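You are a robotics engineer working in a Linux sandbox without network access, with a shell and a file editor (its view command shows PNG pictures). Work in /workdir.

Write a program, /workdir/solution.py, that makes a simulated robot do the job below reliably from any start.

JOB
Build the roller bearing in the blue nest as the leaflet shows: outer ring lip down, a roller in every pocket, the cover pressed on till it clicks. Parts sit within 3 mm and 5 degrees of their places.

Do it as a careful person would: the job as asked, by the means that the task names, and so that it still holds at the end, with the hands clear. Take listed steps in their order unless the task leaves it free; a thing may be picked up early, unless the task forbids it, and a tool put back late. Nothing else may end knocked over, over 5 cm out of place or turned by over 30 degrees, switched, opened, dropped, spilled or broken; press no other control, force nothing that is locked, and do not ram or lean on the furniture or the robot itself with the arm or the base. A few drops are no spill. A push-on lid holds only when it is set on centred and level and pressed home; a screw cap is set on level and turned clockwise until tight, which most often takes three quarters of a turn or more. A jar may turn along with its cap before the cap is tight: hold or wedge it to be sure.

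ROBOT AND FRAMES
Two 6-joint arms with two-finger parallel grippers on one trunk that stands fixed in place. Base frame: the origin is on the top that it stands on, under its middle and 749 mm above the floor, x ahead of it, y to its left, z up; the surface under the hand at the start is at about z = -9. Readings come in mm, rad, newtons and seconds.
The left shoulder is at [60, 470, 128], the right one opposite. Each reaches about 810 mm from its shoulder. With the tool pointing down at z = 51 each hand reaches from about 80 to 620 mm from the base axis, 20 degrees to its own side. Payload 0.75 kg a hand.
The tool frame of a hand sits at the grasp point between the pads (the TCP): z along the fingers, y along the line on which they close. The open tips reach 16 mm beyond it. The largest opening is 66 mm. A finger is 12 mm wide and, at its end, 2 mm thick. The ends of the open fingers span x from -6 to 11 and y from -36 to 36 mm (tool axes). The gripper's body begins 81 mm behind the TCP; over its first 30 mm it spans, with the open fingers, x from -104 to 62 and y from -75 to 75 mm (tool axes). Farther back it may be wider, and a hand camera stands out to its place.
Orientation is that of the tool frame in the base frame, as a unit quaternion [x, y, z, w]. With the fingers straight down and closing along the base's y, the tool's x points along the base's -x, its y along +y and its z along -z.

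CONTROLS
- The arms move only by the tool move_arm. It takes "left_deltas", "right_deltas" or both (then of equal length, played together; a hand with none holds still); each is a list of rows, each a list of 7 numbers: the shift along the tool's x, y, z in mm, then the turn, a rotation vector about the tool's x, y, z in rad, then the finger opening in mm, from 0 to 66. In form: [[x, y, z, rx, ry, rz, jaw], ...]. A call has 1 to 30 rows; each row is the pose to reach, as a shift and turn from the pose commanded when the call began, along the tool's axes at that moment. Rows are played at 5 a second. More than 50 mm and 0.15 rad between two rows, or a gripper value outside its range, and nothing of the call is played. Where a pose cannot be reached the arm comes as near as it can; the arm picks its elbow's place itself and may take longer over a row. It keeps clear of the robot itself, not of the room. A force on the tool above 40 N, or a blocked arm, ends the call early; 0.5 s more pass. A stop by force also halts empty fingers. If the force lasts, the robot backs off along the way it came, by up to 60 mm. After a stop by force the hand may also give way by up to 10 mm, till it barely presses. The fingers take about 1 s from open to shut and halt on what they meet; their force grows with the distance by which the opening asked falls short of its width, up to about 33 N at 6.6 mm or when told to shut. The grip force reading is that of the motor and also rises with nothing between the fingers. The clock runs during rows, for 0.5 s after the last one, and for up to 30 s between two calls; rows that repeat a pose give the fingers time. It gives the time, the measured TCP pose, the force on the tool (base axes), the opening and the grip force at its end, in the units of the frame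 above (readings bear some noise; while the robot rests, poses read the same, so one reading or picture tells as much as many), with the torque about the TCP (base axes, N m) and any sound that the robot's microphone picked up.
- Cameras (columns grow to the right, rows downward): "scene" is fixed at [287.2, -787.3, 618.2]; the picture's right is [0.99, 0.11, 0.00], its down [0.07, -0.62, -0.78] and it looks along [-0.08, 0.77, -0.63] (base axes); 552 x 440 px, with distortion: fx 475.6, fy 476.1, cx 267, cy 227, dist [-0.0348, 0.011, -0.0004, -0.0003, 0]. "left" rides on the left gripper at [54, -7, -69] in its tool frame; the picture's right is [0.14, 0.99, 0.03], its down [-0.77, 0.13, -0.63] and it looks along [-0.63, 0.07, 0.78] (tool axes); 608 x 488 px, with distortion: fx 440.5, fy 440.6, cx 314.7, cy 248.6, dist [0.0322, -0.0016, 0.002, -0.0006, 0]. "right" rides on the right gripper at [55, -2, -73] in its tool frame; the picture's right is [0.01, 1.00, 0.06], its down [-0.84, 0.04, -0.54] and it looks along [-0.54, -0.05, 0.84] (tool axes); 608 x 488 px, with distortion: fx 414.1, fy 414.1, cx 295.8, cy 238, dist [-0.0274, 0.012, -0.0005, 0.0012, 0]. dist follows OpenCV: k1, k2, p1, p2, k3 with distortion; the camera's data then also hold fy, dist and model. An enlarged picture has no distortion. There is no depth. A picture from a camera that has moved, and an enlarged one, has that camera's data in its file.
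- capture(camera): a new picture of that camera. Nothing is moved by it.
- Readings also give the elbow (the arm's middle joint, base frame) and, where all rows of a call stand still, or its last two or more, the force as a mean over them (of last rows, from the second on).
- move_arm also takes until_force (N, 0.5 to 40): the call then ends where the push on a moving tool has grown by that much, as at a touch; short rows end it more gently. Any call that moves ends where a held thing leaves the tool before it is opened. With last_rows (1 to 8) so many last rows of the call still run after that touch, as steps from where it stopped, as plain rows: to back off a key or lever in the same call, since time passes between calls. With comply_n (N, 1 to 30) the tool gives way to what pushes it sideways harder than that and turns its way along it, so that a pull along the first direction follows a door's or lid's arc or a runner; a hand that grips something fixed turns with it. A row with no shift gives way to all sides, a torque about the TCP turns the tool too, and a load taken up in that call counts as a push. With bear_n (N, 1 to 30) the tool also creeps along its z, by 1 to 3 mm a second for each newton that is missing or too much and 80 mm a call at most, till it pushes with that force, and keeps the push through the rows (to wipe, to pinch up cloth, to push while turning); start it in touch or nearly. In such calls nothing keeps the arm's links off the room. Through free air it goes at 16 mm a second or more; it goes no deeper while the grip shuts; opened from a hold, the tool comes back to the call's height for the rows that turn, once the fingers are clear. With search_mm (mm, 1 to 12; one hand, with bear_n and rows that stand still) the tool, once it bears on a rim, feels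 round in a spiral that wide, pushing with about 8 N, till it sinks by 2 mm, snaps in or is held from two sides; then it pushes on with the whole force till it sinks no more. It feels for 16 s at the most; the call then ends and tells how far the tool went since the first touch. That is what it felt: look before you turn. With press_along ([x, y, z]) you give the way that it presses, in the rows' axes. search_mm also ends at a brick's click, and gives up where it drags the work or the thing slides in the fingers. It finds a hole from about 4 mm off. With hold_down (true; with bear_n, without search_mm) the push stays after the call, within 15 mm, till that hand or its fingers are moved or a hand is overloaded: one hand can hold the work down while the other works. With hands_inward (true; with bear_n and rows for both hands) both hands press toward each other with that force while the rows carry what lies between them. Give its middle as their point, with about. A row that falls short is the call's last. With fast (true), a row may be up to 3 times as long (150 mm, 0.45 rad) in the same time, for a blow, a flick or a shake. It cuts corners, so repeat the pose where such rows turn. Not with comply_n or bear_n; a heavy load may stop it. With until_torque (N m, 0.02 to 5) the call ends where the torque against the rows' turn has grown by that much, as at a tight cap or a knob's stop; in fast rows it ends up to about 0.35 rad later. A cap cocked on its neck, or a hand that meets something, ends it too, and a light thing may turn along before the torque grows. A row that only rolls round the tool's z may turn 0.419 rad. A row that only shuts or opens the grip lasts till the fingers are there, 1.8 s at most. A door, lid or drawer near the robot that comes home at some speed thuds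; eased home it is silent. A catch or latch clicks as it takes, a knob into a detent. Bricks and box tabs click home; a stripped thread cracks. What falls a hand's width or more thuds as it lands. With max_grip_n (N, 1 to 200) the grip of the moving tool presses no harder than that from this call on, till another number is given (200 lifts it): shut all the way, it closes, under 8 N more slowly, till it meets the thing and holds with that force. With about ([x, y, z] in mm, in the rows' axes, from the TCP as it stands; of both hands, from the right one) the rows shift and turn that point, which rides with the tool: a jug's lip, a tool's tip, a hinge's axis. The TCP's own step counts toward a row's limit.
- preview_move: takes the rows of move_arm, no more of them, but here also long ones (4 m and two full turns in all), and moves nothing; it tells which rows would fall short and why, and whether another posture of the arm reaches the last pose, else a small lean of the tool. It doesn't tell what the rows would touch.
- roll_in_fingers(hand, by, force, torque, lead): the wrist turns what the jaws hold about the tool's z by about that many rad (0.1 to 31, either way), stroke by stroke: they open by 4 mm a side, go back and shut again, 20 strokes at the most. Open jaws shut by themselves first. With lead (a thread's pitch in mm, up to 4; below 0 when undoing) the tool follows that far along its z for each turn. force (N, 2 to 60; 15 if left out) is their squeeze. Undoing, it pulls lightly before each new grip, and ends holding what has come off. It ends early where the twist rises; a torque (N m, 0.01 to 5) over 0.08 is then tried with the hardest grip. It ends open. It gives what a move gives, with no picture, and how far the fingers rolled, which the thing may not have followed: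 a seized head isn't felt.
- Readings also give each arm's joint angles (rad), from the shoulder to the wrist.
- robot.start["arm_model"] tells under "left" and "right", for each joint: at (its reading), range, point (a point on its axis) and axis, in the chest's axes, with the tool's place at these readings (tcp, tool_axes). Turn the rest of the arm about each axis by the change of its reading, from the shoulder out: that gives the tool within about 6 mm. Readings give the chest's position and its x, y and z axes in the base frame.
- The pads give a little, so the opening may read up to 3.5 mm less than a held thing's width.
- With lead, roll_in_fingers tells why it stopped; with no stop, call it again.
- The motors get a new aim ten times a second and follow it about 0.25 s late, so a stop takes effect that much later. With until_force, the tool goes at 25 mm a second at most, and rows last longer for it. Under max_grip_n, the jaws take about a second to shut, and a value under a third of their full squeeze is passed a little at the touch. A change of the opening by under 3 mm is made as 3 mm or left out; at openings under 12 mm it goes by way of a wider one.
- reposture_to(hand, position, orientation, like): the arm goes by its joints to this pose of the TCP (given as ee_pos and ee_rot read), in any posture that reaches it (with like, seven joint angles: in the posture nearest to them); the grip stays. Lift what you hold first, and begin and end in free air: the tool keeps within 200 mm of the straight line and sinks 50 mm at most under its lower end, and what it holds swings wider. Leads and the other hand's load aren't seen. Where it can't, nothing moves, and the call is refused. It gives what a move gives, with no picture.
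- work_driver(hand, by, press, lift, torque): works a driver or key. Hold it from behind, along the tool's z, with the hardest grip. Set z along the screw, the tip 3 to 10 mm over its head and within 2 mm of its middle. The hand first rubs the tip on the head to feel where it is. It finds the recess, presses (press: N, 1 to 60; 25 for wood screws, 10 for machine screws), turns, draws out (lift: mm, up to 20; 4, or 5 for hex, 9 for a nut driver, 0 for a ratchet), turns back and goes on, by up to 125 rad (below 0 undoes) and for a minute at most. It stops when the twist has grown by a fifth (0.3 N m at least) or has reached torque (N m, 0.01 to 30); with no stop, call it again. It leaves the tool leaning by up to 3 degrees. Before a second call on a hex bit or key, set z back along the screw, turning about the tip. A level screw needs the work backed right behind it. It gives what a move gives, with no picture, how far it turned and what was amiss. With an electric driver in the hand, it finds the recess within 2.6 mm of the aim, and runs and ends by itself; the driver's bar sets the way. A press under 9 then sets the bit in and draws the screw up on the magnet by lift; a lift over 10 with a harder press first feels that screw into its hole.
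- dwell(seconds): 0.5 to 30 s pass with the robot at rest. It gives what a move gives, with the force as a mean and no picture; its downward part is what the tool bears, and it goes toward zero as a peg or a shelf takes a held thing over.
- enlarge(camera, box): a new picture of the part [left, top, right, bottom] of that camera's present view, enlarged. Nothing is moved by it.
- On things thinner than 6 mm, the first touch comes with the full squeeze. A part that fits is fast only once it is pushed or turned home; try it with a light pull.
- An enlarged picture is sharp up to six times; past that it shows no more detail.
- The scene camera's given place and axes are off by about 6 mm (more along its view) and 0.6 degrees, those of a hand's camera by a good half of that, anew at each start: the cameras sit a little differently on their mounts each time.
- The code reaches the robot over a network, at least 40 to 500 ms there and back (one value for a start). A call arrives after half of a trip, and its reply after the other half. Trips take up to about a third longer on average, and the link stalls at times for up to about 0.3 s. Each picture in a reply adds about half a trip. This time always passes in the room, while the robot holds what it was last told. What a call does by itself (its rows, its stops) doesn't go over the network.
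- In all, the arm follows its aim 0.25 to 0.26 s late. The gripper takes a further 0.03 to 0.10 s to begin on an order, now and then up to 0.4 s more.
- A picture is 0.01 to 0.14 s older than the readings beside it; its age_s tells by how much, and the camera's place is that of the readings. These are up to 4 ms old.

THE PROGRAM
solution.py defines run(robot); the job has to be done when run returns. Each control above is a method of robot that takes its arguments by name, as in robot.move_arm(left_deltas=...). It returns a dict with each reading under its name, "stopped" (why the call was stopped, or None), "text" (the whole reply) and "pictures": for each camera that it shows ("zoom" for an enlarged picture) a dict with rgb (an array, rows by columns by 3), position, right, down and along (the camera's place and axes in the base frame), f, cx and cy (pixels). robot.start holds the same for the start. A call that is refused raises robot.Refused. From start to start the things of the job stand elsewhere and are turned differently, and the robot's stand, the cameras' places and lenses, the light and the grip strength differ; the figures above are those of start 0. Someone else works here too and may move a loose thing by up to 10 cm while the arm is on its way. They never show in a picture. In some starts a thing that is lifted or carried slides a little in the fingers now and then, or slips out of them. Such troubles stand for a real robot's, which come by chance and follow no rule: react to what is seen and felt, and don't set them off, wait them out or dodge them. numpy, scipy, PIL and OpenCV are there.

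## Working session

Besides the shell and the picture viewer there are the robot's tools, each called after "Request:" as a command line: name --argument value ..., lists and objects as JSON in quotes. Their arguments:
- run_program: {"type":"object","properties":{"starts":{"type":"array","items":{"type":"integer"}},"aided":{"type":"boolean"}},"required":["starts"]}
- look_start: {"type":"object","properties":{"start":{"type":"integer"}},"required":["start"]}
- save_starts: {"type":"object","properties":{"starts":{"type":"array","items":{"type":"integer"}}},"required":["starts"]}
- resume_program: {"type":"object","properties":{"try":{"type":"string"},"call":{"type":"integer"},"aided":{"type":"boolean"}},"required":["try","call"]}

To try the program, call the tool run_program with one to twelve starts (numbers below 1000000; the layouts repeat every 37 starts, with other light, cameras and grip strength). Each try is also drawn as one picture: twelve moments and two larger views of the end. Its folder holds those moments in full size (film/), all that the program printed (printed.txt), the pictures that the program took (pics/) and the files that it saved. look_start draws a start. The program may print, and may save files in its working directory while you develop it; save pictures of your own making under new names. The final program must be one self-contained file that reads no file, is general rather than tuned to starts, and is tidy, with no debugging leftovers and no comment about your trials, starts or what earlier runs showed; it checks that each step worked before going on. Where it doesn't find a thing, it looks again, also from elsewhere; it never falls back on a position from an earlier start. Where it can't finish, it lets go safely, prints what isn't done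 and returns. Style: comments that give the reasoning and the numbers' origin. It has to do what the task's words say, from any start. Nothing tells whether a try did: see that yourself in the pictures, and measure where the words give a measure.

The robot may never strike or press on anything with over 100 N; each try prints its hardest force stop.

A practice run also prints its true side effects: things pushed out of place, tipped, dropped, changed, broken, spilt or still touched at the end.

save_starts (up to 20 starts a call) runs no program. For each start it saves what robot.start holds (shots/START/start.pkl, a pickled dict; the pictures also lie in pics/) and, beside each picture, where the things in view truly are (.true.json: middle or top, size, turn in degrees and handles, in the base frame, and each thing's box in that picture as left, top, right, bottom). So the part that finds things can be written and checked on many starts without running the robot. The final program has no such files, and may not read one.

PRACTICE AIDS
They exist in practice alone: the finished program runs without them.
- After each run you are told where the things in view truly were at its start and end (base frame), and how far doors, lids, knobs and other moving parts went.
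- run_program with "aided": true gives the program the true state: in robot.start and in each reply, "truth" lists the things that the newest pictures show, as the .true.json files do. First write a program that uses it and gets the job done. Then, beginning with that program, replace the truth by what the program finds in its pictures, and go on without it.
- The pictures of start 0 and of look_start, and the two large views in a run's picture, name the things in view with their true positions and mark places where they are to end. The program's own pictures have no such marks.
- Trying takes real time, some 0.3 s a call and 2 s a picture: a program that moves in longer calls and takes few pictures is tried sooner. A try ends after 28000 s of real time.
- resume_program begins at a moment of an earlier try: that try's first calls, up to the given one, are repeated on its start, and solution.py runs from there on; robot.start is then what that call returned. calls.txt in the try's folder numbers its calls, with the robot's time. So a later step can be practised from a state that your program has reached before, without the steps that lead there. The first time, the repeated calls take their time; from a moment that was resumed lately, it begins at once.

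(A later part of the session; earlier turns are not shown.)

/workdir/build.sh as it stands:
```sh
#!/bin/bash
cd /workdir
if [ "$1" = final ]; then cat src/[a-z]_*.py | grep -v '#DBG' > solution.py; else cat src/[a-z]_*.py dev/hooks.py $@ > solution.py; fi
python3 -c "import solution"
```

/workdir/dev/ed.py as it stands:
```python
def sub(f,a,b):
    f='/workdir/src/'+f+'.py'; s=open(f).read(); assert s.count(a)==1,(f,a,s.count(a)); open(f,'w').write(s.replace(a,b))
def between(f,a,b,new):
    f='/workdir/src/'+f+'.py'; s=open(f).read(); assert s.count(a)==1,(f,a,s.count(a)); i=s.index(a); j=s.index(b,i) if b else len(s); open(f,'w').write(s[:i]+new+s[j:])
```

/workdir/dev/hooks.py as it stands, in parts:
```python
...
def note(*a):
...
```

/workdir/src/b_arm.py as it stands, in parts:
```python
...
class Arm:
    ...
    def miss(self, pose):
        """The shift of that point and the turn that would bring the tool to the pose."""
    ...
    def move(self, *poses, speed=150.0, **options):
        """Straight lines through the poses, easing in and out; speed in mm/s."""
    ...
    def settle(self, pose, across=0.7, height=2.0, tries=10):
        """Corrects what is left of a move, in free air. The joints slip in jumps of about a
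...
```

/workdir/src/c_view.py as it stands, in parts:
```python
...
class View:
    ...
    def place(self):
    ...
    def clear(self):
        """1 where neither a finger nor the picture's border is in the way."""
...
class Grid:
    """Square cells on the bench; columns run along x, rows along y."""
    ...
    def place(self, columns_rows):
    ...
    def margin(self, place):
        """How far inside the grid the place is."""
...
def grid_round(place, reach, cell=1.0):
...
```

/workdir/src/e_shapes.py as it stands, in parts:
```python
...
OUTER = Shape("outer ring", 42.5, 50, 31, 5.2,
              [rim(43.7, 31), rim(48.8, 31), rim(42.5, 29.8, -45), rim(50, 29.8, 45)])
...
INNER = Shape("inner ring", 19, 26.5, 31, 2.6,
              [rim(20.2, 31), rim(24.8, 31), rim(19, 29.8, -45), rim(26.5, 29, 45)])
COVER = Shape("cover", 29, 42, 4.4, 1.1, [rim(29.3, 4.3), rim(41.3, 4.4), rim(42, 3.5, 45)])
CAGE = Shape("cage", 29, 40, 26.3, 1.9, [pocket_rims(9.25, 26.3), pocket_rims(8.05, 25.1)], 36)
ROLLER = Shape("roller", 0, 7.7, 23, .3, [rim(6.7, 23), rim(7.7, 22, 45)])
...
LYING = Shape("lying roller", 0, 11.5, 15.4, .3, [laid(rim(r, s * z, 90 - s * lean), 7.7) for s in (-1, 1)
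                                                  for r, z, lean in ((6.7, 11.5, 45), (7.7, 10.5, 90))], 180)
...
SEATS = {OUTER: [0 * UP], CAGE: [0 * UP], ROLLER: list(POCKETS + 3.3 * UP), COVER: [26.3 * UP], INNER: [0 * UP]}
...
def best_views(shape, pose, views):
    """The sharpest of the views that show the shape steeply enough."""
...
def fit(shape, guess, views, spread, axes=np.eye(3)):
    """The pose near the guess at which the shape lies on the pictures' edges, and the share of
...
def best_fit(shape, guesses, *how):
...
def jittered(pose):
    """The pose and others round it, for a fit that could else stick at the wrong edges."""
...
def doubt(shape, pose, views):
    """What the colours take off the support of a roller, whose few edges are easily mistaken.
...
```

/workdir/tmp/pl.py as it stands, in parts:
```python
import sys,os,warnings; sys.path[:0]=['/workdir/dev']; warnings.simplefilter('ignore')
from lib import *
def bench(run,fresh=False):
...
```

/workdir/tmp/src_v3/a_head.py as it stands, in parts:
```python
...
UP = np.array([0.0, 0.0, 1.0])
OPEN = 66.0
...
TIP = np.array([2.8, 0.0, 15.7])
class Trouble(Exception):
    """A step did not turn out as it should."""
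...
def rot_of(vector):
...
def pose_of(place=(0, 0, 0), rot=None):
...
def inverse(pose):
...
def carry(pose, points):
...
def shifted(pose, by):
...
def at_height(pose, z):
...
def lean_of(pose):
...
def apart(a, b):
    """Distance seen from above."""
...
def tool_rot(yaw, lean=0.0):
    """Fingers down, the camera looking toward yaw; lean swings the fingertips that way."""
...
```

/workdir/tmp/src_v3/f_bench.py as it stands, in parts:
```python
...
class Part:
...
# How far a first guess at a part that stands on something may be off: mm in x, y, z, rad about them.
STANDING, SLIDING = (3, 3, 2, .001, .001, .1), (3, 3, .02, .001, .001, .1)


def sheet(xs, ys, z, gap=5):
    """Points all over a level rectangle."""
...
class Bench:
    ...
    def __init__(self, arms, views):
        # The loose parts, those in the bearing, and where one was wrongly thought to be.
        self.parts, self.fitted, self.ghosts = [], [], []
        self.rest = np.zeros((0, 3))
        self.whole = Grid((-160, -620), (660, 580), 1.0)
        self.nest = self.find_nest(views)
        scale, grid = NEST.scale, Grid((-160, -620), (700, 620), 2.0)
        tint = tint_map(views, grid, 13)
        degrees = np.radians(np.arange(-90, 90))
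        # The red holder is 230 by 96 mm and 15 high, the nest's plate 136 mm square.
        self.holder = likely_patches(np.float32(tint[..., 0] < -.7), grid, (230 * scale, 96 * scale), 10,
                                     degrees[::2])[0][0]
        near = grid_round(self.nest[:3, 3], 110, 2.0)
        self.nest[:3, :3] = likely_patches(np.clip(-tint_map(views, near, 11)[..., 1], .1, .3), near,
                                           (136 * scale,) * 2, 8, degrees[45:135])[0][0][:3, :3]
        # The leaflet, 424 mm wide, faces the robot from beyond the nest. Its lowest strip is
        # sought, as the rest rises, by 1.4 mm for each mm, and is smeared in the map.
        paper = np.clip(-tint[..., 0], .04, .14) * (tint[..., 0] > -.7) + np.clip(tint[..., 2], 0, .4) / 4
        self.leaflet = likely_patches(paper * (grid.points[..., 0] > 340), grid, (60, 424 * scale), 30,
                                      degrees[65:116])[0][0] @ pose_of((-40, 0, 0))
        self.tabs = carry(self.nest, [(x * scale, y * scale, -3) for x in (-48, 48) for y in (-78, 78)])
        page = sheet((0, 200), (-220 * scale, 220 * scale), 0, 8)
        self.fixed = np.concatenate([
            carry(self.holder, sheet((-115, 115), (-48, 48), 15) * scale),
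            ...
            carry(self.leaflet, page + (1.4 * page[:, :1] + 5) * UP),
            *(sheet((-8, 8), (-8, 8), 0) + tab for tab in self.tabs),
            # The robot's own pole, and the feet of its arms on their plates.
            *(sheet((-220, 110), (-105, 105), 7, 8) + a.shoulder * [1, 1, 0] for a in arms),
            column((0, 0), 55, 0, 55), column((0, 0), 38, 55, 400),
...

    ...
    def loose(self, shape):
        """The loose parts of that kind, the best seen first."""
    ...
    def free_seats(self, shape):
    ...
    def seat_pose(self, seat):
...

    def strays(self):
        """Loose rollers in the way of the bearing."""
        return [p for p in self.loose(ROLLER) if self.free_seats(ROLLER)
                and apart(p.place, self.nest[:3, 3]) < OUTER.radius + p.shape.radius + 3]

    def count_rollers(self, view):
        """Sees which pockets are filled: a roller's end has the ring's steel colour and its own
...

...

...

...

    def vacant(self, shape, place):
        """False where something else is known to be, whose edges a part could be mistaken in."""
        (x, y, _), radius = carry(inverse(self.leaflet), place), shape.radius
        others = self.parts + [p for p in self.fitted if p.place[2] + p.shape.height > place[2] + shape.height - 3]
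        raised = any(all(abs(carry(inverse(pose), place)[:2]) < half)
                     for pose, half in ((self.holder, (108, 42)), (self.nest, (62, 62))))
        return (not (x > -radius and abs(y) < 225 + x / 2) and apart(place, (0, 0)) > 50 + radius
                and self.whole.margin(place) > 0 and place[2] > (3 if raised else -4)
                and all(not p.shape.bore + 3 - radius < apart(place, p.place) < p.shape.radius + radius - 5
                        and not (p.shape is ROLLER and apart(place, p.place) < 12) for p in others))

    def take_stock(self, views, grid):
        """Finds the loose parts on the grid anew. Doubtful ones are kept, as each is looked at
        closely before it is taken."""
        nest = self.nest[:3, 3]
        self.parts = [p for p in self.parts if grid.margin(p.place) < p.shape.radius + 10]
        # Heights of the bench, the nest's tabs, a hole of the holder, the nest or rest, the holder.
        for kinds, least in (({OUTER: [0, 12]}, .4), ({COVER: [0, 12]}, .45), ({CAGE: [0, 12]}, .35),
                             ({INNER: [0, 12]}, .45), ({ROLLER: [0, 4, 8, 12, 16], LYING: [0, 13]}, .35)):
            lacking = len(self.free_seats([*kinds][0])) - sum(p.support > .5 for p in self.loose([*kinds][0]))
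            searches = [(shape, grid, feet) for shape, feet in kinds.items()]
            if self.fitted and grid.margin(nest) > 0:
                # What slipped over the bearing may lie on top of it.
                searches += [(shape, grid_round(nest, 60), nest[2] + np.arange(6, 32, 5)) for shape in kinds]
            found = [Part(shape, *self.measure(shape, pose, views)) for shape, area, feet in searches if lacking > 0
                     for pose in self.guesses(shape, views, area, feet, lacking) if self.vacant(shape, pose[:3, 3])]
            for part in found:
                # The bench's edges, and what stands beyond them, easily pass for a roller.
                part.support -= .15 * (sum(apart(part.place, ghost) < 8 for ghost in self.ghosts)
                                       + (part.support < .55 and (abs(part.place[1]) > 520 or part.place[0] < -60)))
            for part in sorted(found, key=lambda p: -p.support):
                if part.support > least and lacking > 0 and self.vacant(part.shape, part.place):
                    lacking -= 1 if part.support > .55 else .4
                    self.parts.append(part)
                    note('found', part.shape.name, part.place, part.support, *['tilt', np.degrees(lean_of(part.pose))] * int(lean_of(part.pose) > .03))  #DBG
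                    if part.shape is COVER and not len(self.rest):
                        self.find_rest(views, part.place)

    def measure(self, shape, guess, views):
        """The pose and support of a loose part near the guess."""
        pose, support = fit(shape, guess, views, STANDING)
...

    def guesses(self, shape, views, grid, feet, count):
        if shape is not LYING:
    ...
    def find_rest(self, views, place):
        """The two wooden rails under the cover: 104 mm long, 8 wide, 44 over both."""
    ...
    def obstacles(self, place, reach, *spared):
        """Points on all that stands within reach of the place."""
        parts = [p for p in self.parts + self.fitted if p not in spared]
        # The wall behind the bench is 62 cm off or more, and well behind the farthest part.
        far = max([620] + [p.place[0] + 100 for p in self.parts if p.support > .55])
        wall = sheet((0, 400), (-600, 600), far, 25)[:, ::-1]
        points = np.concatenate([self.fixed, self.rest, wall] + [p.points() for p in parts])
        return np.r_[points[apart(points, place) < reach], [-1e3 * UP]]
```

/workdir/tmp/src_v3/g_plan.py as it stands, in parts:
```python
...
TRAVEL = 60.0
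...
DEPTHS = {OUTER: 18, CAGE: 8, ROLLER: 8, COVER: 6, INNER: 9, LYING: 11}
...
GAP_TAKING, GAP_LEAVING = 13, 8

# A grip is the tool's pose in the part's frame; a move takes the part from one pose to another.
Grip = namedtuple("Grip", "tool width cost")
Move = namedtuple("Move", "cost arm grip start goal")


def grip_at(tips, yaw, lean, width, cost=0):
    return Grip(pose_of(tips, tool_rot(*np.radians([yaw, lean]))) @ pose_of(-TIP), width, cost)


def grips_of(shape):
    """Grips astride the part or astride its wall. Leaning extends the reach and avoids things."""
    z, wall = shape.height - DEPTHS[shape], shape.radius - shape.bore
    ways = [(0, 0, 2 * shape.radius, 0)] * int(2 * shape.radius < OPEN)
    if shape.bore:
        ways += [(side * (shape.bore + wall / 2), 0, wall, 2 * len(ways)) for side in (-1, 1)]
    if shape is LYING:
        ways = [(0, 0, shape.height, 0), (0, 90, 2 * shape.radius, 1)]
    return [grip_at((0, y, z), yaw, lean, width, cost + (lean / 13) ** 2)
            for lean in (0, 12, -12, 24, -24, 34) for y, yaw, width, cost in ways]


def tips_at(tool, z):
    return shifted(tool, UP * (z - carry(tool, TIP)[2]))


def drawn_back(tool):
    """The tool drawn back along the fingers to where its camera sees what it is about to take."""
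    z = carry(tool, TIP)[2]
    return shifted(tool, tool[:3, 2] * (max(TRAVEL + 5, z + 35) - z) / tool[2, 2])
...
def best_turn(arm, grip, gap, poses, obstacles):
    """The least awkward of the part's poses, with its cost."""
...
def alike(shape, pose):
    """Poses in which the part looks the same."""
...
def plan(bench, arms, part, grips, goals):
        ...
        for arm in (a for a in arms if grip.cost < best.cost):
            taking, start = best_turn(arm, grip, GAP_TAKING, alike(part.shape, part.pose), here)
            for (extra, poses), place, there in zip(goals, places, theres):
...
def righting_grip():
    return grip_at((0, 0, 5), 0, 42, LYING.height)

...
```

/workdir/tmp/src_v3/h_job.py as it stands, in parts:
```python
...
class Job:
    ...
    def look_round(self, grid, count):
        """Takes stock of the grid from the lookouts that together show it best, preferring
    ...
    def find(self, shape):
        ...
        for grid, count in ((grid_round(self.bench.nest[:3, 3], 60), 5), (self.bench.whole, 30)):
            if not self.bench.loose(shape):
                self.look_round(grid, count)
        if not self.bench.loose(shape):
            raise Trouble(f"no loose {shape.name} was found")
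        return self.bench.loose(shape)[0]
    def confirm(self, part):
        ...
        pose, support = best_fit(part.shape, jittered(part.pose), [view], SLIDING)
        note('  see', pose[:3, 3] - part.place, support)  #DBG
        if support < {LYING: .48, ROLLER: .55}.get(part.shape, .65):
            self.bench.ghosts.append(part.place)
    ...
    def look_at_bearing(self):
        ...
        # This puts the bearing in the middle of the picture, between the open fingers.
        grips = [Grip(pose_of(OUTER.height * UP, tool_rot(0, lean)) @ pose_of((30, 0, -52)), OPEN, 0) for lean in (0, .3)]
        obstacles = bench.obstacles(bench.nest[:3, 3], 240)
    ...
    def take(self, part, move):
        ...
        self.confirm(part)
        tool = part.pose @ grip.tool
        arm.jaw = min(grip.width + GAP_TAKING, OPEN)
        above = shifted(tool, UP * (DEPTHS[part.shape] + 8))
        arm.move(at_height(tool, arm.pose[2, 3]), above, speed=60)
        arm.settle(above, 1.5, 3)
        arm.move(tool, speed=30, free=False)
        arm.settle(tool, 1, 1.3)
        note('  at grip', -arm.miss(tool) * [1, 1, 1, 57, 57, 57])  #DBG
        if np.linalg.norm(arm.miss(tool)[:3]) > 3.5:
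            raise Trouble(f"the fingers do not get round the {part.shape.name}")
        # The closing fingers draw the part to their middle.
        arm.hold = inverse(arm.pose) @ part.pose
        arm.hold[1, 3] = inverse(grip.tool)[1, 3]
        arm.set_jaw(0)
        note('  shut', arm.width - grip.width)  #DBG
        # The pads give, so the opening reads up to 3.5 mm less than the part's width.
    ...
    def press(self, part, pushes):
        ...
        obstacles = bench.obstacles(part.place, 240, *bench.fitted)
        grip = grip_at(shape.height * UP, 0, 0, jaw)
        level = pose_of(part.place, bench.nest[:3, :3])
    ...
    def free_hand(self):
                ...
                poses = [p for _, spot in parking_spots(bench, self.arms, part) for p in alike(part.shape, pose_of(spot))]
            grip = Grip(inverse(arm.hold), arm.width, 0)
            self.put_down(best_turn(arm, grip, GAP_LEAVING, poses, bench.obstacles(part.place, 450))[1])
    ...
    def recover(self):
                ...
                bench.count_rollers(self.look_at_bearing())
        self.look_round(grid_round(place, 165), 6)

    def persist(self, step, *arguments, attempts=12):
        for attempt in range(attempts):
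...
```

```bash
cd /workdir && cat > tmp/e2.py <<'EOF'
import sys; sys.path[:0]=['/workdir/dev']
from ed import *
sub('f_bench','Grid((-160, -620), (660, 580), 1.0)','Grid((-160, -620), (WALL, 580), 1.0)')
sub('f_bench','@ pose_of((-40, 0, 0))','@ pose_of((-30, 0, 0))')
sub('f_bench','''STANDING, SLIDING = (3, 3, 2, .001, .001, .1), (3, 3, .02, .001, .001, .1)
''','''STANDING, SLIDING = (3, 3, 2, .001, .001, .1), (3, 3, .02, .001, .001, .1)
# The bench ends at a wall that is at least this far ahead.
WALL = 620
''')
sub('f_bench','''        self.tabs = carry(self.nest, [(x * scale, y * scale, -3) for x in (-48, 48) for y in (-78, 78)])
''','''        tabs = carry(self.nest, [(x * scale, y * scale, -3) for x in (-48, 48) for y in (-78, 78)])
        self.plates = [pose_of(arm.shoulder * [1, 1, 0] - [55, 0, 0]) for arm in arms]
''')
sub('f_bench','for tab in self.tabs','for tab in tabs')
sub('f_bench','*(sheet((-220, 110), (-105, 105), 7, 8) + a.shoulder * [1, 1, 0] for a in arms),','*(carry(plate, sheet((-165, 165), (-105, 105), 7, 8)) for plate in self.plates),')
between('f_bench','''    def strays(self):''','''    def count_rollers''','''    def strays(self):
        """Loose rollers in the way of the bearing."""
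        return [p for p in self.loose(ROLLER) if self.free_seats(ROLLER) and p.support > .42
                and apart(p.place, self.nest[:3, 3]) < OUTER.radius + p.shape.radius + 3]

''')
between('f_bench','''    def vacant(self, shape, place):''','''    def guesses(''','''    def vacant(self, shape, place):
        """False where something else is known to be, whose edges a part could be mistaken in."""
        def within(pose, *half):
            return all(abs(carry(inverse(pose), place)[:2]) < half)

        (x, y, _), radius = carry(inverse(self.leaflet), place), shape.radius
        in_pocket = shape is ROLLER and any(apart(place, self.seat_pose(s)[:3, 3]) < 2 for s in SEATS[ROLLER])
        others = self.parts + [p for p in self.fitted if p.place[2] + p.shape.height > place[2] + 6
                               and not (in_pocket and p.shape is CAGE)]
        raised = within(self.holder, 108, 42) or within(self.nest, 62, 62)
        return (not (x > 20 - radius and abs(y) < 225 + x / 2) and apart(place, (0, 0)) > 50 + radius
                and not any(within(plate, 165, 105) for plate in self.plates)
                and self.whole.margin(place) > 10 and place[2] > (3 if raised else -4)
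                and all(not p.shape.bore + 3 - radius < apart(place, p.place) < p.shape.radius + radius - 5
                        and not (p.shape is ROLLER and apart(place, p.place) < 12) for p in others))

    def take_stock(self, views, grid):
        """Finds the loose parts on the grid anew. Doubtful ones are kept, and for a while those
        that did not show this time, as each is looked at closely before it is taken."""
        nest = self.nest[:3, 3]
        former = [p for p in self.parts if grid.margin(p.place) > p.shape.radius + 10]
        self.parts = [p for p in self.parts if p not in former]
        # Heights of the bench, the nest's tabs, a hole of the holder, the nest or rest, the holder.
        for kinds, least in (({OUTER: [0, 12]}, .4), ({COVER: [0, 12]}, .45), ({CAGE: [0, 12]}, .35),
                             ({INNER: [0, 12]}, .45), ({ROLLER: [0, 4, 8, 12, 16], LYING: [0, 13]}, .3)):
            lacking = len(self.free_seats([*kinds][0])) - sum(p.support > .5 for p in self.loose([*kinds][0]))
            searches = [(shape, grid, feet) for shape, feet in kinds.items()]
            if self.fitted and grid.margin(nest) > 0:
                # What slipped over the bearing may lie on top of it.
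                searches += [(shape, grid_round(nest, 60), nest[2] + np.arange(6, 32, 5)) for shape in kinds]
            found = [self.measure(shape, pose, views) for shape, area, feet in searches if lacking > 0
                     for pose in self.guesses(shape, views, area, feet, lacking) if self.vacant(shape, pose[:3, 3])]
            found += [Part(p.shape, p.pose, min(p.support - .05, least + .07)) for p in former if p.shape in kinds]
            for part in sorted(found, key=lambda p: -p.support):
                if part.support > least and lacking > 0 and self.vacant(part.shape, part.place):
                    lacking -= 1 if part.support > .55 else .4
                    self.parts.append(part)
                    note('found', part.shape.name, part.place, part.support, *['tilt', np.degrees(lean_of(part.pose))] * int(lean_of(part.pose) > .03))  #DBG
                    if part.shape is COVER and not len(self.rest):
                        self.find_rest(views, part.place)

    def measure(self, shape, guess, views):
        """The loose part near the guess, with what speaks against it taken off its support."""
        pose, support = fit(shape, guess, views, STANDING)
        if support < .25:
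            return Part(shape, pose, support)
        if shape is LYING:
            # Its height shows poorly, so it is put on the bench or the nest where it is near them.
            level = self.nest[2, 3] * (pose[2, 3] > 6 and apart(pose[:3, 3], self.nest[:3, 3]) < 90)
            if abs(pose[2, 3] - level) < 4:
                pose, support = best_fit(shape, jittered(at_height(pose, level)), views, SLIDING)
        x, y, z = place = pose[:3, 3]
        # The bench's edges, what stands beyond them and the bearing's top easily pass for a roller,
        # and it takes several views to tell how far off a thing is.
        misgivings = (sum(apart(place, ghost) < 8 for ghost in self.ghosts)
                      + (not shape.bore and (abs(y) > 520 or x < -80 or z > 20))
                      + max(3 - len(best_views(shape, pose, views)), 0) / 2)
        return Part(shape, pose, support - doubt(shape, pose, views) - .15 * misgivings)

''')
between('f_bench','''        # The wall behind the bench is 62''','''        points = np.concatenate([self.fixed''','''        wall = sheet((0, 400), (-600, 600), WALL, 25)[:, ::-1]
''')
# ---- plan
between('g_plan','''# A grip is the tool's pose''','''def tips_at(''','''# A grip is the tool's pose in the part's frame; a move takes the part from one pose to another.
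Grip = namedtuple("Grip", "tool width cost gap", defaults=(0, GAP_TAKING))
Move = namedtuple("Move", "cost arm grip start goal")


def tool_with(tips, yaw, lean):
    return pose_of(tips, tool_rot(*np.radians([yaw, lean]))) @ pose_of(-TIP)


def grips_of(shape):
    """Grips astride the part or astride its wall. Leaning extends the reach and avoids things."""
    z, wall = shape.height - DEPTHS[shape], shape.radius - shape.bore
    ways = [(0, 0, 2 * shape.radius, 0)] * int(2 * shape.radius < OPEN)
    if shape.bore:
        ways += [(side * (shape.bore + wall / 2), 0, wall, 2 * len(ways)) for side in (-1, 1)]
    if shape is LYING:
        ways = [(0, 0, shape.height, 0), (0, 90, 2 * shape.radius, 1)]
    grips = [Grip(tool_with((0, y, z), yaw, lean), width, cost + (lean / 13) ** 2)
             for lean in (0, 12, -12, 24, -24, 34) for y, yaw, width, cost in ways]
    if shape is LYING:
        # Beside a wall, the hand is tipped about the roller's axis and opens less.
        grips += [Grip(pose_of((x, 0, shape.height / 2), rot_of((tip, 0, 0))) @ tool_with(-2.3 * UP, 0, lean),
                       shape.height, 2 + abs(x) / 3 + 10 * tip ** 2 + (lean / 13) ** 2, 6)
                  for tip in (0, .2, -.2, .4, -.4) for x in (0, -6, 6) for lean in (0, 18, -18)]
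    return grips


''')
sub('g_plan','best_turn(arm, grip, GAP_TAKING, alike(part.shape, part.pose), here)','best_turn(arm, grip, grip.gap, alike(part.shape, part.pose), here)')
sub('g_plan','return grip_at((0, 0, 5), 0, 42, LYING.height)','return Grip(tool_with((0, 0, 5), 0, 42), LYING.height)')
# ---- job
sub('h_job','grip = grip_at(shape.height * UP, 0, 0, jaw)','grip = Grip(tool_with(shape.height * UP, 0, 0), jaw)')
sub('h_job','@ pose_of((30, 0, -52)), OPEN, 0) for','@ pose_of((30, 0, -52)), OPEN) for')
sub('h_job','Grip(inverse(arm.hold), arm.width, 0)','Grip(inverse(arm.hold), arm.width)')
sub('h_job','''        note('  see', pose[:3, 3] - part.place, support)  #DBG
        if support < {LYING: .48, ROLLER: .55}.get(part.shape, .65):''','''        note('  see', pose[:3, 3] - part.place, support, doubt(part.shape, pose, [view]))  #DBG
        if support - doubt(part.shape, pose, [view]) < {LYING: .35, ROLLER: .55}.get(part.shape, .65):''')
between('h_job','''        tool = part.pose @ grip.tool
        arm.jaw = min(grip.width + GAP''','''        # The closing fingers draw''','''        tool = part.pose @ grip.tool
        arm.jaw = min(grip.width + grip.gap, OPEN)
        # The fingers come down along their own plane, from above all that stands round the part.
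        way = UP - tool[2, 1] * tool[:3, 1]
        top = min(self.bench.obstacles(part.place, part.shape.radius + 25)[:, 2].max() + 8, TRAVEL)
        high, above = (shifted(tool, way / way[2] * (z - carry(tool, TIP)[2])) for z in (carry(arm.pose, TIP)[2], top))
        arm.move(high, above, speed=60)
        arm.settle(above, 1.5, 3)
        if np.linalg.norm(arm.miss(above)[:3]) < 6 and arm.move(tool, speed=30, free=False):
            arm.settle(tool, 1, 1.3)
        note('  at grip', -arm.miss(tool) * [1, 1, 1, 57, 57, 57])  #DBG
        if np.linalg.norm(arm.miss(tool)[:3]) > 3.5:
            self.bench.ghosts.append(part.place)
            raise Trouble(f"the fingers do not get round the {part.shape.name}")
''')
between('h_job','''        self.look_round(grid_round(place, 165), 6)
''','''    def persist''','''        self.look_round(grid_round(place, 165), 6)

''')
EOF
python3 tmp/e2.py && ./build.sh && grep -n "grip_at" src/*.py; time python3 tmp/pl.py 0 1 5 6 7 12 13 16 17 20 22 24 28 31 33 34 35
```

```text
0 nest [286. -48.] 14 722 5s
1 nest [173. -40.] 14 699 4s cag(191,334 0.53) l3/0/394,98
5 nest [270. 101.] 14 686 6s cag(253,337 0.53) l2/0/348,165
6 nest [200.  43.] 14 721 5s
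7 nest [207.  59.] 15 716 8s rol(26,-331 0.70) r16/-24/359,102 LY(137,-42 0.55) l28/42/215,262|l7/12/119,160 LY(207,147 0.48) l35/42/125,262|l6/0/237,260 rol(192,-321 0.41) r28/12/418,105
12 nest [ 297. -111.] 14 691 4s out(175,259 0.71) l11/24/436,67 cov(398,234 0.80) l13/24/267,60
13 nest [254.  67.] 14 665 6s
16 nest [285.  11.] 14 691 6s
17 nest [294.  16.] 14 670 6s LY(387,-18 0.62) l64/42/95,217|l12/17/115,205
20 nest [280. -97.] 18 703 7s cov(368,240 0.82) l11/24/168,78 cag(129,224 0.63) l9/24/418,80 LY(374,-177 0.55) r37/42/187,271|r9/0/165,269 LY(207,-177 0.51) r7/42/301,252|r8/0/304,256 rol(286,-434 0.49) r20/0/352,186 rol(338,-430 0.47) r25/-12/275,144 rol(283,-387 0.43) r20/0/344,186 rol(279,-293 0.38) r26/0/303,186
22 nest [280. -19.] 14 677 5s rol(122,-340 0.66) r13/-12/391,106
24 nest [299. -76.] 14 719 5s out(407,305 0.83) l9/24/301,96 cov(377,206 0.82) l9/24/118,90
28 nest [274. -62.] 15 700 6s LY(176,-78 0.51) r20/42/129,267|r4/0/185,251 LY(286,20 0.49) r48/42/106,267|l13/0/91,118 rol(272,-360 0.41) r18/0/343,160
31 nest [283. -10.] 14 650 5s
33 nest [307. -94.] 16 670 5s cov(414,188 0.83) l11/24/221,71 cag(164,269 0.61) l10/24/439,72 rol(342,-152 0.54) r2/0/163,169 rol(302,-432 0.43) r21/0/337,169 LY(404,-344 0.38) r12/42/98,316|r5/0/224,258 rol(347,-336 0.35) r24/0/271,169
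34 nest [295.  40.] 14 691 6s
35 nest [258. -59.] 14 661 5s LY(352,-55 0.67) r24/42/153,290|r7/12/111,174 LY(265,-143 0.53) r43/42/135,290|r11/0/206,257
real	1m37.098s
user	1m36.919s
sys	0m1.352s
```

```bash
cd /workdir && cat > tmp/e3.py <<'EOF'
import sys; sys.path[:0]=['/workdir/dev']
from ed import *
sub('h_job','''        if not self.bench.loose(shape):
            raise Trouble(f"no loose {shape.name} was found")
''','''        if not self.bench.loose(shape):
            self.bench.ghosts.clear()
            raise Trouble(f"no loose {shape.name} was found")
''')
EOF
python3 tmp/e3.py && ./build.sh
```

```text
(no output)
```

Request:
run_program --starts '[1,35,7,13,17,20,33]'

```text
start 1: the program ran to its end; ended at 831 s after 454 calls; force stops 0; side effects: none; picture: runs/022_start1/film.png
truly, at the start (base frame, mm): 
truly, at the end (base frame, mm): 
The bearing is built.
fitted 14 click True circles 3 presses 0 stops 0

start 35: the program ran to its end; ended at 1120 s after 583 calls; force stops 0; side effects: none; picture: runs/022_start35/film.png
truly, at the start (base frame, mm): 
truly, at the end (base frame, mm): 
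The bearing is built.
fitted 14 click True circles 2 presses 1 stops 0
 92 the lying roller is not where it was seen
100 the lying roller slipped out of the fingers

start 7: the program ran to its end; ended at 905 s after 560 calls; force stops 0; side effects: none; picture: runs/022_start7/film.png
truly, at the start (base frame, mm): outer ring middle [29.0, 226.0, 5.0], turned -165.0 degrees; brass cage middle [188.0, 262.0, 3.0], turned -114.0 degrees; bearing roller middle [135.0, -40.0, -2.0], turned -11.0 degrees; bearing roller middle [334.0, 182.0, 2.0], turned -34.0 degrees; bearing roller middle [355.0, -91.0, 2.0], turned 145.0 degrees; bearing roller middle [224.0, -340.0, 2.0], turned 154.0 degrees; bearing roller middle [28.0, -332.0, 2.0], turned -134.0 degrees; bearing roller middle [279.0, -230.0, 2.0], turned -8.0 degrees; bearing roller middle [202.0, 150.0, -2.0], turned -10.0 degrees; bearing roller middle [40.0, -130.0, 2.0], turned -4.0 degrees; bearing roller middle [187.0, 25.0, 13.0], turned -76.0 degrees; bearing roller middle [335.0, 44.0, 2.0], turned -173.0 degrees; inner ring middle [333.0, -18.0, 5.0], turned 165.0 degrees; brass cage cover middle [338.0, 342.0, 4.0], turned -70.0 degrees; roller holder middle [172.0, -227.0, -2.0], turned -92.0 degrees; leaflet middle [554.0, 57.0, 115.0], turned -106.0 degrees
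truly, at the end (base frame, mm): outer ring middle [202.0, 61.0, 17.0], turned -134.0 degrees; brass cage middle [202.0, 61.0, 15.0], turned -139.0 degrees; bearing roller middle [236.0, 64.0, 16.0], turned 109.0 degrees; bearing roller middle [231.0, 44.0, 16.0], turned 9.0 degrees; bearing roller middle [189.0, 93.0, 16.0], turned -80.0 degrees; bearing roller middle [173.0, 79.0, 16.0], turned 166.0 degrees; inner ring middle [202.0, 61.0, 17.0], turned 164.0 degrees; brass cage cover middle [202.0, 61.0, 30.0], turned -80.0 degrees; wooden rest middle [344.0, 342.0, -4.0], turned -53.0 degrees; roller holder middle [172.0, -227.0, -2.0], turned -92.0 degrees
The bearing is built.
fitted 14 click True circles 3 presses 0 stops 0
106 the inner ring slipped out of the fingers

start 13: the program ran to its end; ended at 729 s after 461 calls; force stops 0; side effects: none; picture: runs/022_start13/film.png
truly, at the start (base frame, mm): outer ring middle [323.0, 210.0, 16.0], turned -99.0 degrees; brass cage middle [393.0, 80.0, 13.0], turned 11.0 degrees; bearing roller middle [241.0, 98.0, 23.0], turned -65.0 degrees; bearing roller middle [175.0, -276.0, 12.0], turned -51.0 degrees; bearing roller middle [378.0, -45.0, 12.0], turned 84.0 degrees; bearing roller middle [314.0, 19.0, 23.0], turned 109.0 degrees; bearing roller middle [164.0, -143.0, 12.0], turned -9.0 degrees; bearing roller middle [152.0, 12.0, 12.0], turned -123.0 degrees; bearing roller middle [253.0, 63.0, 23.0], turned -25.0 degrees; bearing roller middle [287.0, 43.0, 23.0], turned -104.0 degrees; bearing roller middle [91.0, 59.0, 12.0], turned -153.0 degrees; bearing roller middle [174.0, -239.0, 12.0], turned 150.0 degrees; inner ring middle [120.0, 298.0, 16.0], turned 90.0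 degrees; brass cage cover middle [307.0, 407.0, 14.0], turned -118.0 degrees; roller holder middle [282.0, -179.0, 8.0], turned -93.0 degrees; leaflet middle [569.0, -91.0, 137.0], turned -84.0 degrees
truly, at the end (base frame, mm): outer ring middle [256.0, 67.0, 27.0], turned -115.0 degrees; brass cage middle [256.0, 67.0, 25.0], turned 33.0 degrees; bearing roller middle [269.0, 100.0, 26.0], turned -60.0 degrees; bearing roller middle [292.0, 65.0, 26.0], turned -43.0 degrees; bearing roller middle [243.0, 33.0, 26.0], turned 105.0 degrees; bearing roller middle [247.0, 101.0, 26.0], turned 95.0 degrees; bearing roller middle [284.0, 44.0, 26.0], turned -3.0 degrees; bearing roller middle [226.0, 47.0, 26.0], turned -113.0 degrees; bearing roller middle [229.0, 89.0, 26.0], turned -56.0 degrees; bearing roller middle [221.0, 69.0, 26.0], turned -111.0 degrees; bearing roller middle [285.0, 86.0, 26.0], turned -166.0 degrees; bearing roller middle [265.0, 32.0, 26.0], turned 155.0 degrees; inner ring middle [256.0, 66.0, 27.0], turned 93.0 degrees; brass cage cover middle [256.0, 67.0, 41.0], turned 133.0 degrees; wooden rest middle [311.0, 409.0, 6.0], turned -124.0 degrees; roller holder middle [282.0, -179.0, 8.0], turned -93.0 degrees
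The bearing is built.
fitted 14 click True circles 1 presses 0 stops 0

start 17: the program ran to its end; ended at 815 s after 547 calls; force stops 0; side effects: none; picture: runs/022_start17/film.png
truly, at the start (base frame, mm): outer ring middle [182.0, 225.0, 10.0], turned -114.0 degrees; brass cage middle [446.0, -86.0, 8.0], turned -2.0 degrees; bearing roller middle [124.0, -239.0, 6.0], turned -163.0 degrees; bearing roller middle [317.0, -87.0, 6.0], turned 71.0 degrees; bearing roller middle [428.0, -176.0, 6.0], turned -53.0 degrees; bearing roller middle [191.0, -156.0, 6.0], turned -137.0 degrees; bearing roller middle [170.0, -277.0, 6.0], turned 19.0 degrees; bearing roller middle [292.0, -28.0, 18.0], turned -58.0 degrees; bearing roller middle [278.0, 20.0, 18.0], turned -32.0 degrees; bearing roller middle [291.0, 145.0, 6.0], turned 42.0 degrees; bearing roller middle [387.0, -20.0, 2.0], turned 84.0 degrees; bearing roller middle [401.0, -237.0, 6.0], turned 112.0 degrees; inner ring middle [140.0, 33.0, 10.0], turned -51.0 degrees; brass cage cover middle [389.0, 328.0, 9.0], turned 129.0 degrees; roller holder middle [303.0, -240.0, 2.0], turned 95.0 degrees; wooden rest middle [384.0, 330.0, 1.0], turned -87.0 degrees
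truly, at the end (base frame, mm): outer ring middle [294.0, 14.0, 22.0], turned -80.0 degrees; brass cage middle [294.0, 14.0, 20.0], turned 16.0 degrees; bearing roller middle [328.0, 2.0, 21.0], turned -169.0 degrees; bearing roller middle [329.0, 25.0, 21.0], turned 81.0 degrees; bearing roller middle [260.0, 4.0, 21.0], turned -33.0 degrees; bearing roller middle [293.0, -22.0, 21.0], turned -146.0 degrees; bearing roller middle [315.0, -16.0, 21.0], turned 28.0 degrees; bearing roller middle [260.0, 27.0, 21.0], turned -34.0 degrees; bearing roller middle [295.0, 51.0, 21.0], turned 49.0 degrees; bearing roller middle [316.0, 43.0, 21.0], turned -7.0 degrees; bearing roller middle [272.0, -14.0, 21.0], turned 148.0 degrees; inner ring middle [295.0, 14.0, 22.0], turned -27.0 degrees; brass cage cover middle [294.0, 14.0, 36.0], turned 110.0 degrees; wooden rest middle [383.0, 330.0, 1.0], turned -87.0 degrees; roller holder middle [303.0, -240.0, 2.0], turned 95.0 degrees
The bearing is built.
fitted 14 click True circles 6 presses 0 stops 0
 54 the roller is not where it was seen

start 20: the program ran to its end; ended at 898 s after 526 calls; force stops 0; side effects: none; picture: runs/022_start20/film.png
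truly, at the start (base frame, mm): outer ring middle [140.0, 78.0, 7.0], turned -59.0 degrees; brass cage middle [132.0, 224.0, 5.0], turned -61.0 degrees; bearing roller middle [199.0, -275.0, 3.0], turned 137.0 degrees; bearing roller middle [378.0, -178.0, -1.0], turned 58.0 degrees; bearing roller middle [442.0, -157.0, 3.0], turned 116.0 degrees; bearing roller middle [185.0, -236.0, 3.0], turned 90.0 degrees; bearing roller middle [211.0, -179.0, -1.0], turned -92.0 degrees; bearing roller middle [379.0, 4.0, 3.0], turned 90.0 degrees; bearing roller middle [318.0, -163.0, 15.0], turned 178.0 degrees; bearing roller middle [395.0, -151.0, 3.0], turned -114.0 degrees; bearing roller middle [451.0, -304.0, 3.0], turned -79.0 degrees; bearing roller middle [388.0, -203.0, 3.0], turned 32.0 degrees; inner ring middle [412.0, -60.0, 7.0], turned 146.0 degrees; brass cage cover middle [371.0, 240.0, 5.0], turned 50.0 degrees; roller holder middle [312.0, -339.0, -1.0], turned -87.0 degrees; wooden rest middle [368.0, 240.0, -3.0], turned -130.0 degrees
truly, at the end (base frame, mm): outer ring middle [283.0, -97.0, 19.0], turned -46.0 degrees; brass cage middle [283.0, -97.0, 16.0], turned -46.0 degrees; bearing roller middle [318.0, -104.0, 18.0], turned 139.0 degrees; bearing roller middle [300.0, -65.0, 18.0], turned 98.0 degrees; bearing roller middle [247.0, -91.0, 18.0], turned 119.0 degrees; bearing roller middle [278.0, -61.0, 18.0], turned 94.0 degrees; bearing roller middle [250.0, -113.0, 18.0], turned 91.0 degrees; bearing roller middle [266.0, -128.0, 18.0], turned 142.0 degrees; bearing roller middle [258.0, -71.0, 18.0], turned -99.0 degrees; bearing roller middle [288.0, -133.0, 18.0], turned -86.0 degrees; bearing roller middle [308.0, -123.0, 18.0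], turned 28.0 degrees; inner ring middle [284.0, -97.0, 19.0], turned 147.0 degrees; brass cage cover middle [283.0, -97.0, 32.0], turned -56.0 degrees; roller holder middle [312.0, -339.0, -1.0], turned -87.0 degrees; wooden rest middle [366.0, 239.0, -3.0], turned -131.0 degrees
The bearing is built.
fitted 14 click True circles 4 presses 0 stops 0
 84 the roller slipped out of the fingers

start 33: the program ran to its end; ended at 770 s after 491 calls; force stops 0; side effects: none; picture: runs/022_start33/film.png
truly, at the start (base frame, mm): outer ring middle [243.0, 82.0, 7.0], turned 31.0 degrees; brass cage middle [167.0, 270.0, 5.0], turned 87.0 degrees; bearing roller middle [407.0, -345.0, -1.0], turned -85.0 degrees; bearing roller middle [313.0, -497.0, 3.0], turned -133.0 degrees; bearing roller middle [291.0, -94.0, 15.0], turned 88.0 degrees; bearing roller middle [473.0, -481.0, 3.0], turned 84.0 degrees; bearing roller middle [115.0, -270.0, 3.0], turned 166.0 degrees; bearing roller middle [471.0, -166.0, 3.0], turned 107.0 degrees; bearing roller middle [179.0, -288.0, 3.0], turned -77.0 degrees; bearing roller middle [389.0, -148.0, 3.0], turned 150.0 degrees; bearing roller middle [344.0, -152.0, 15.0], turned -101.0 degrees; bearing roller middle [191.0, -95.0, 3.0], turned 61.0 degrees; inner ring middle [414.0, 27.0, 7.0], turned -113.0 degrees; brass cage cover middle [417.0, 188.0, 5.0], turned -49.0 degrees; roller holder middle [325.0, -338.0, 0.0], turned -87.0 degrees; wooden rest middle [414.0, 192.0, -3.0], turned -48.0 degrees
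truly, at the end (base frame, mm): outer ring middle [309.0, -93.0, 19.0], turned -30.0 degrees; brass cage middle [309.0, -94.0, 17.0], turned 104.0 degrees; bearing roller middle [322.0, -61.0, 18.0], turned -161.0 degrees; bearing roller middle [344.0, -96.0, 18.0], turned -75.0 degrees; bearing roller middle [295.0, -126.0, 18.0], turned 57.0 degrees; bearing roller middle [274.0, -91.0, 18.0], turned 143.0 degrees; bearing roller middle [282.0, -71.0, 18.0], turned 166.0 degrees; bearing roller middle [300.0, -59.0, 18.0], turned -149.0 degrees; bearing roller middle [317.0, -128.0, 18.0], turned -165.0 degrees; bearing roller middle [335.0, -117.0, 18.0], turned 40.0 degrees; inner ring middle [309.0, -93.0, 19.0], turned -108.0 degrees; brass cage cover middle [309.0, -94.0, 32.0], turned -46.0 degrees; roller holder middle [325.0, -338.0, 0.0], turned -87.0 degrees; wooden rest middle [414.0, 194.0, -3.0], turned -49.0 degrees
The bearing is built.
fitted 14 click True circles 3 presses 0 stops 0
```

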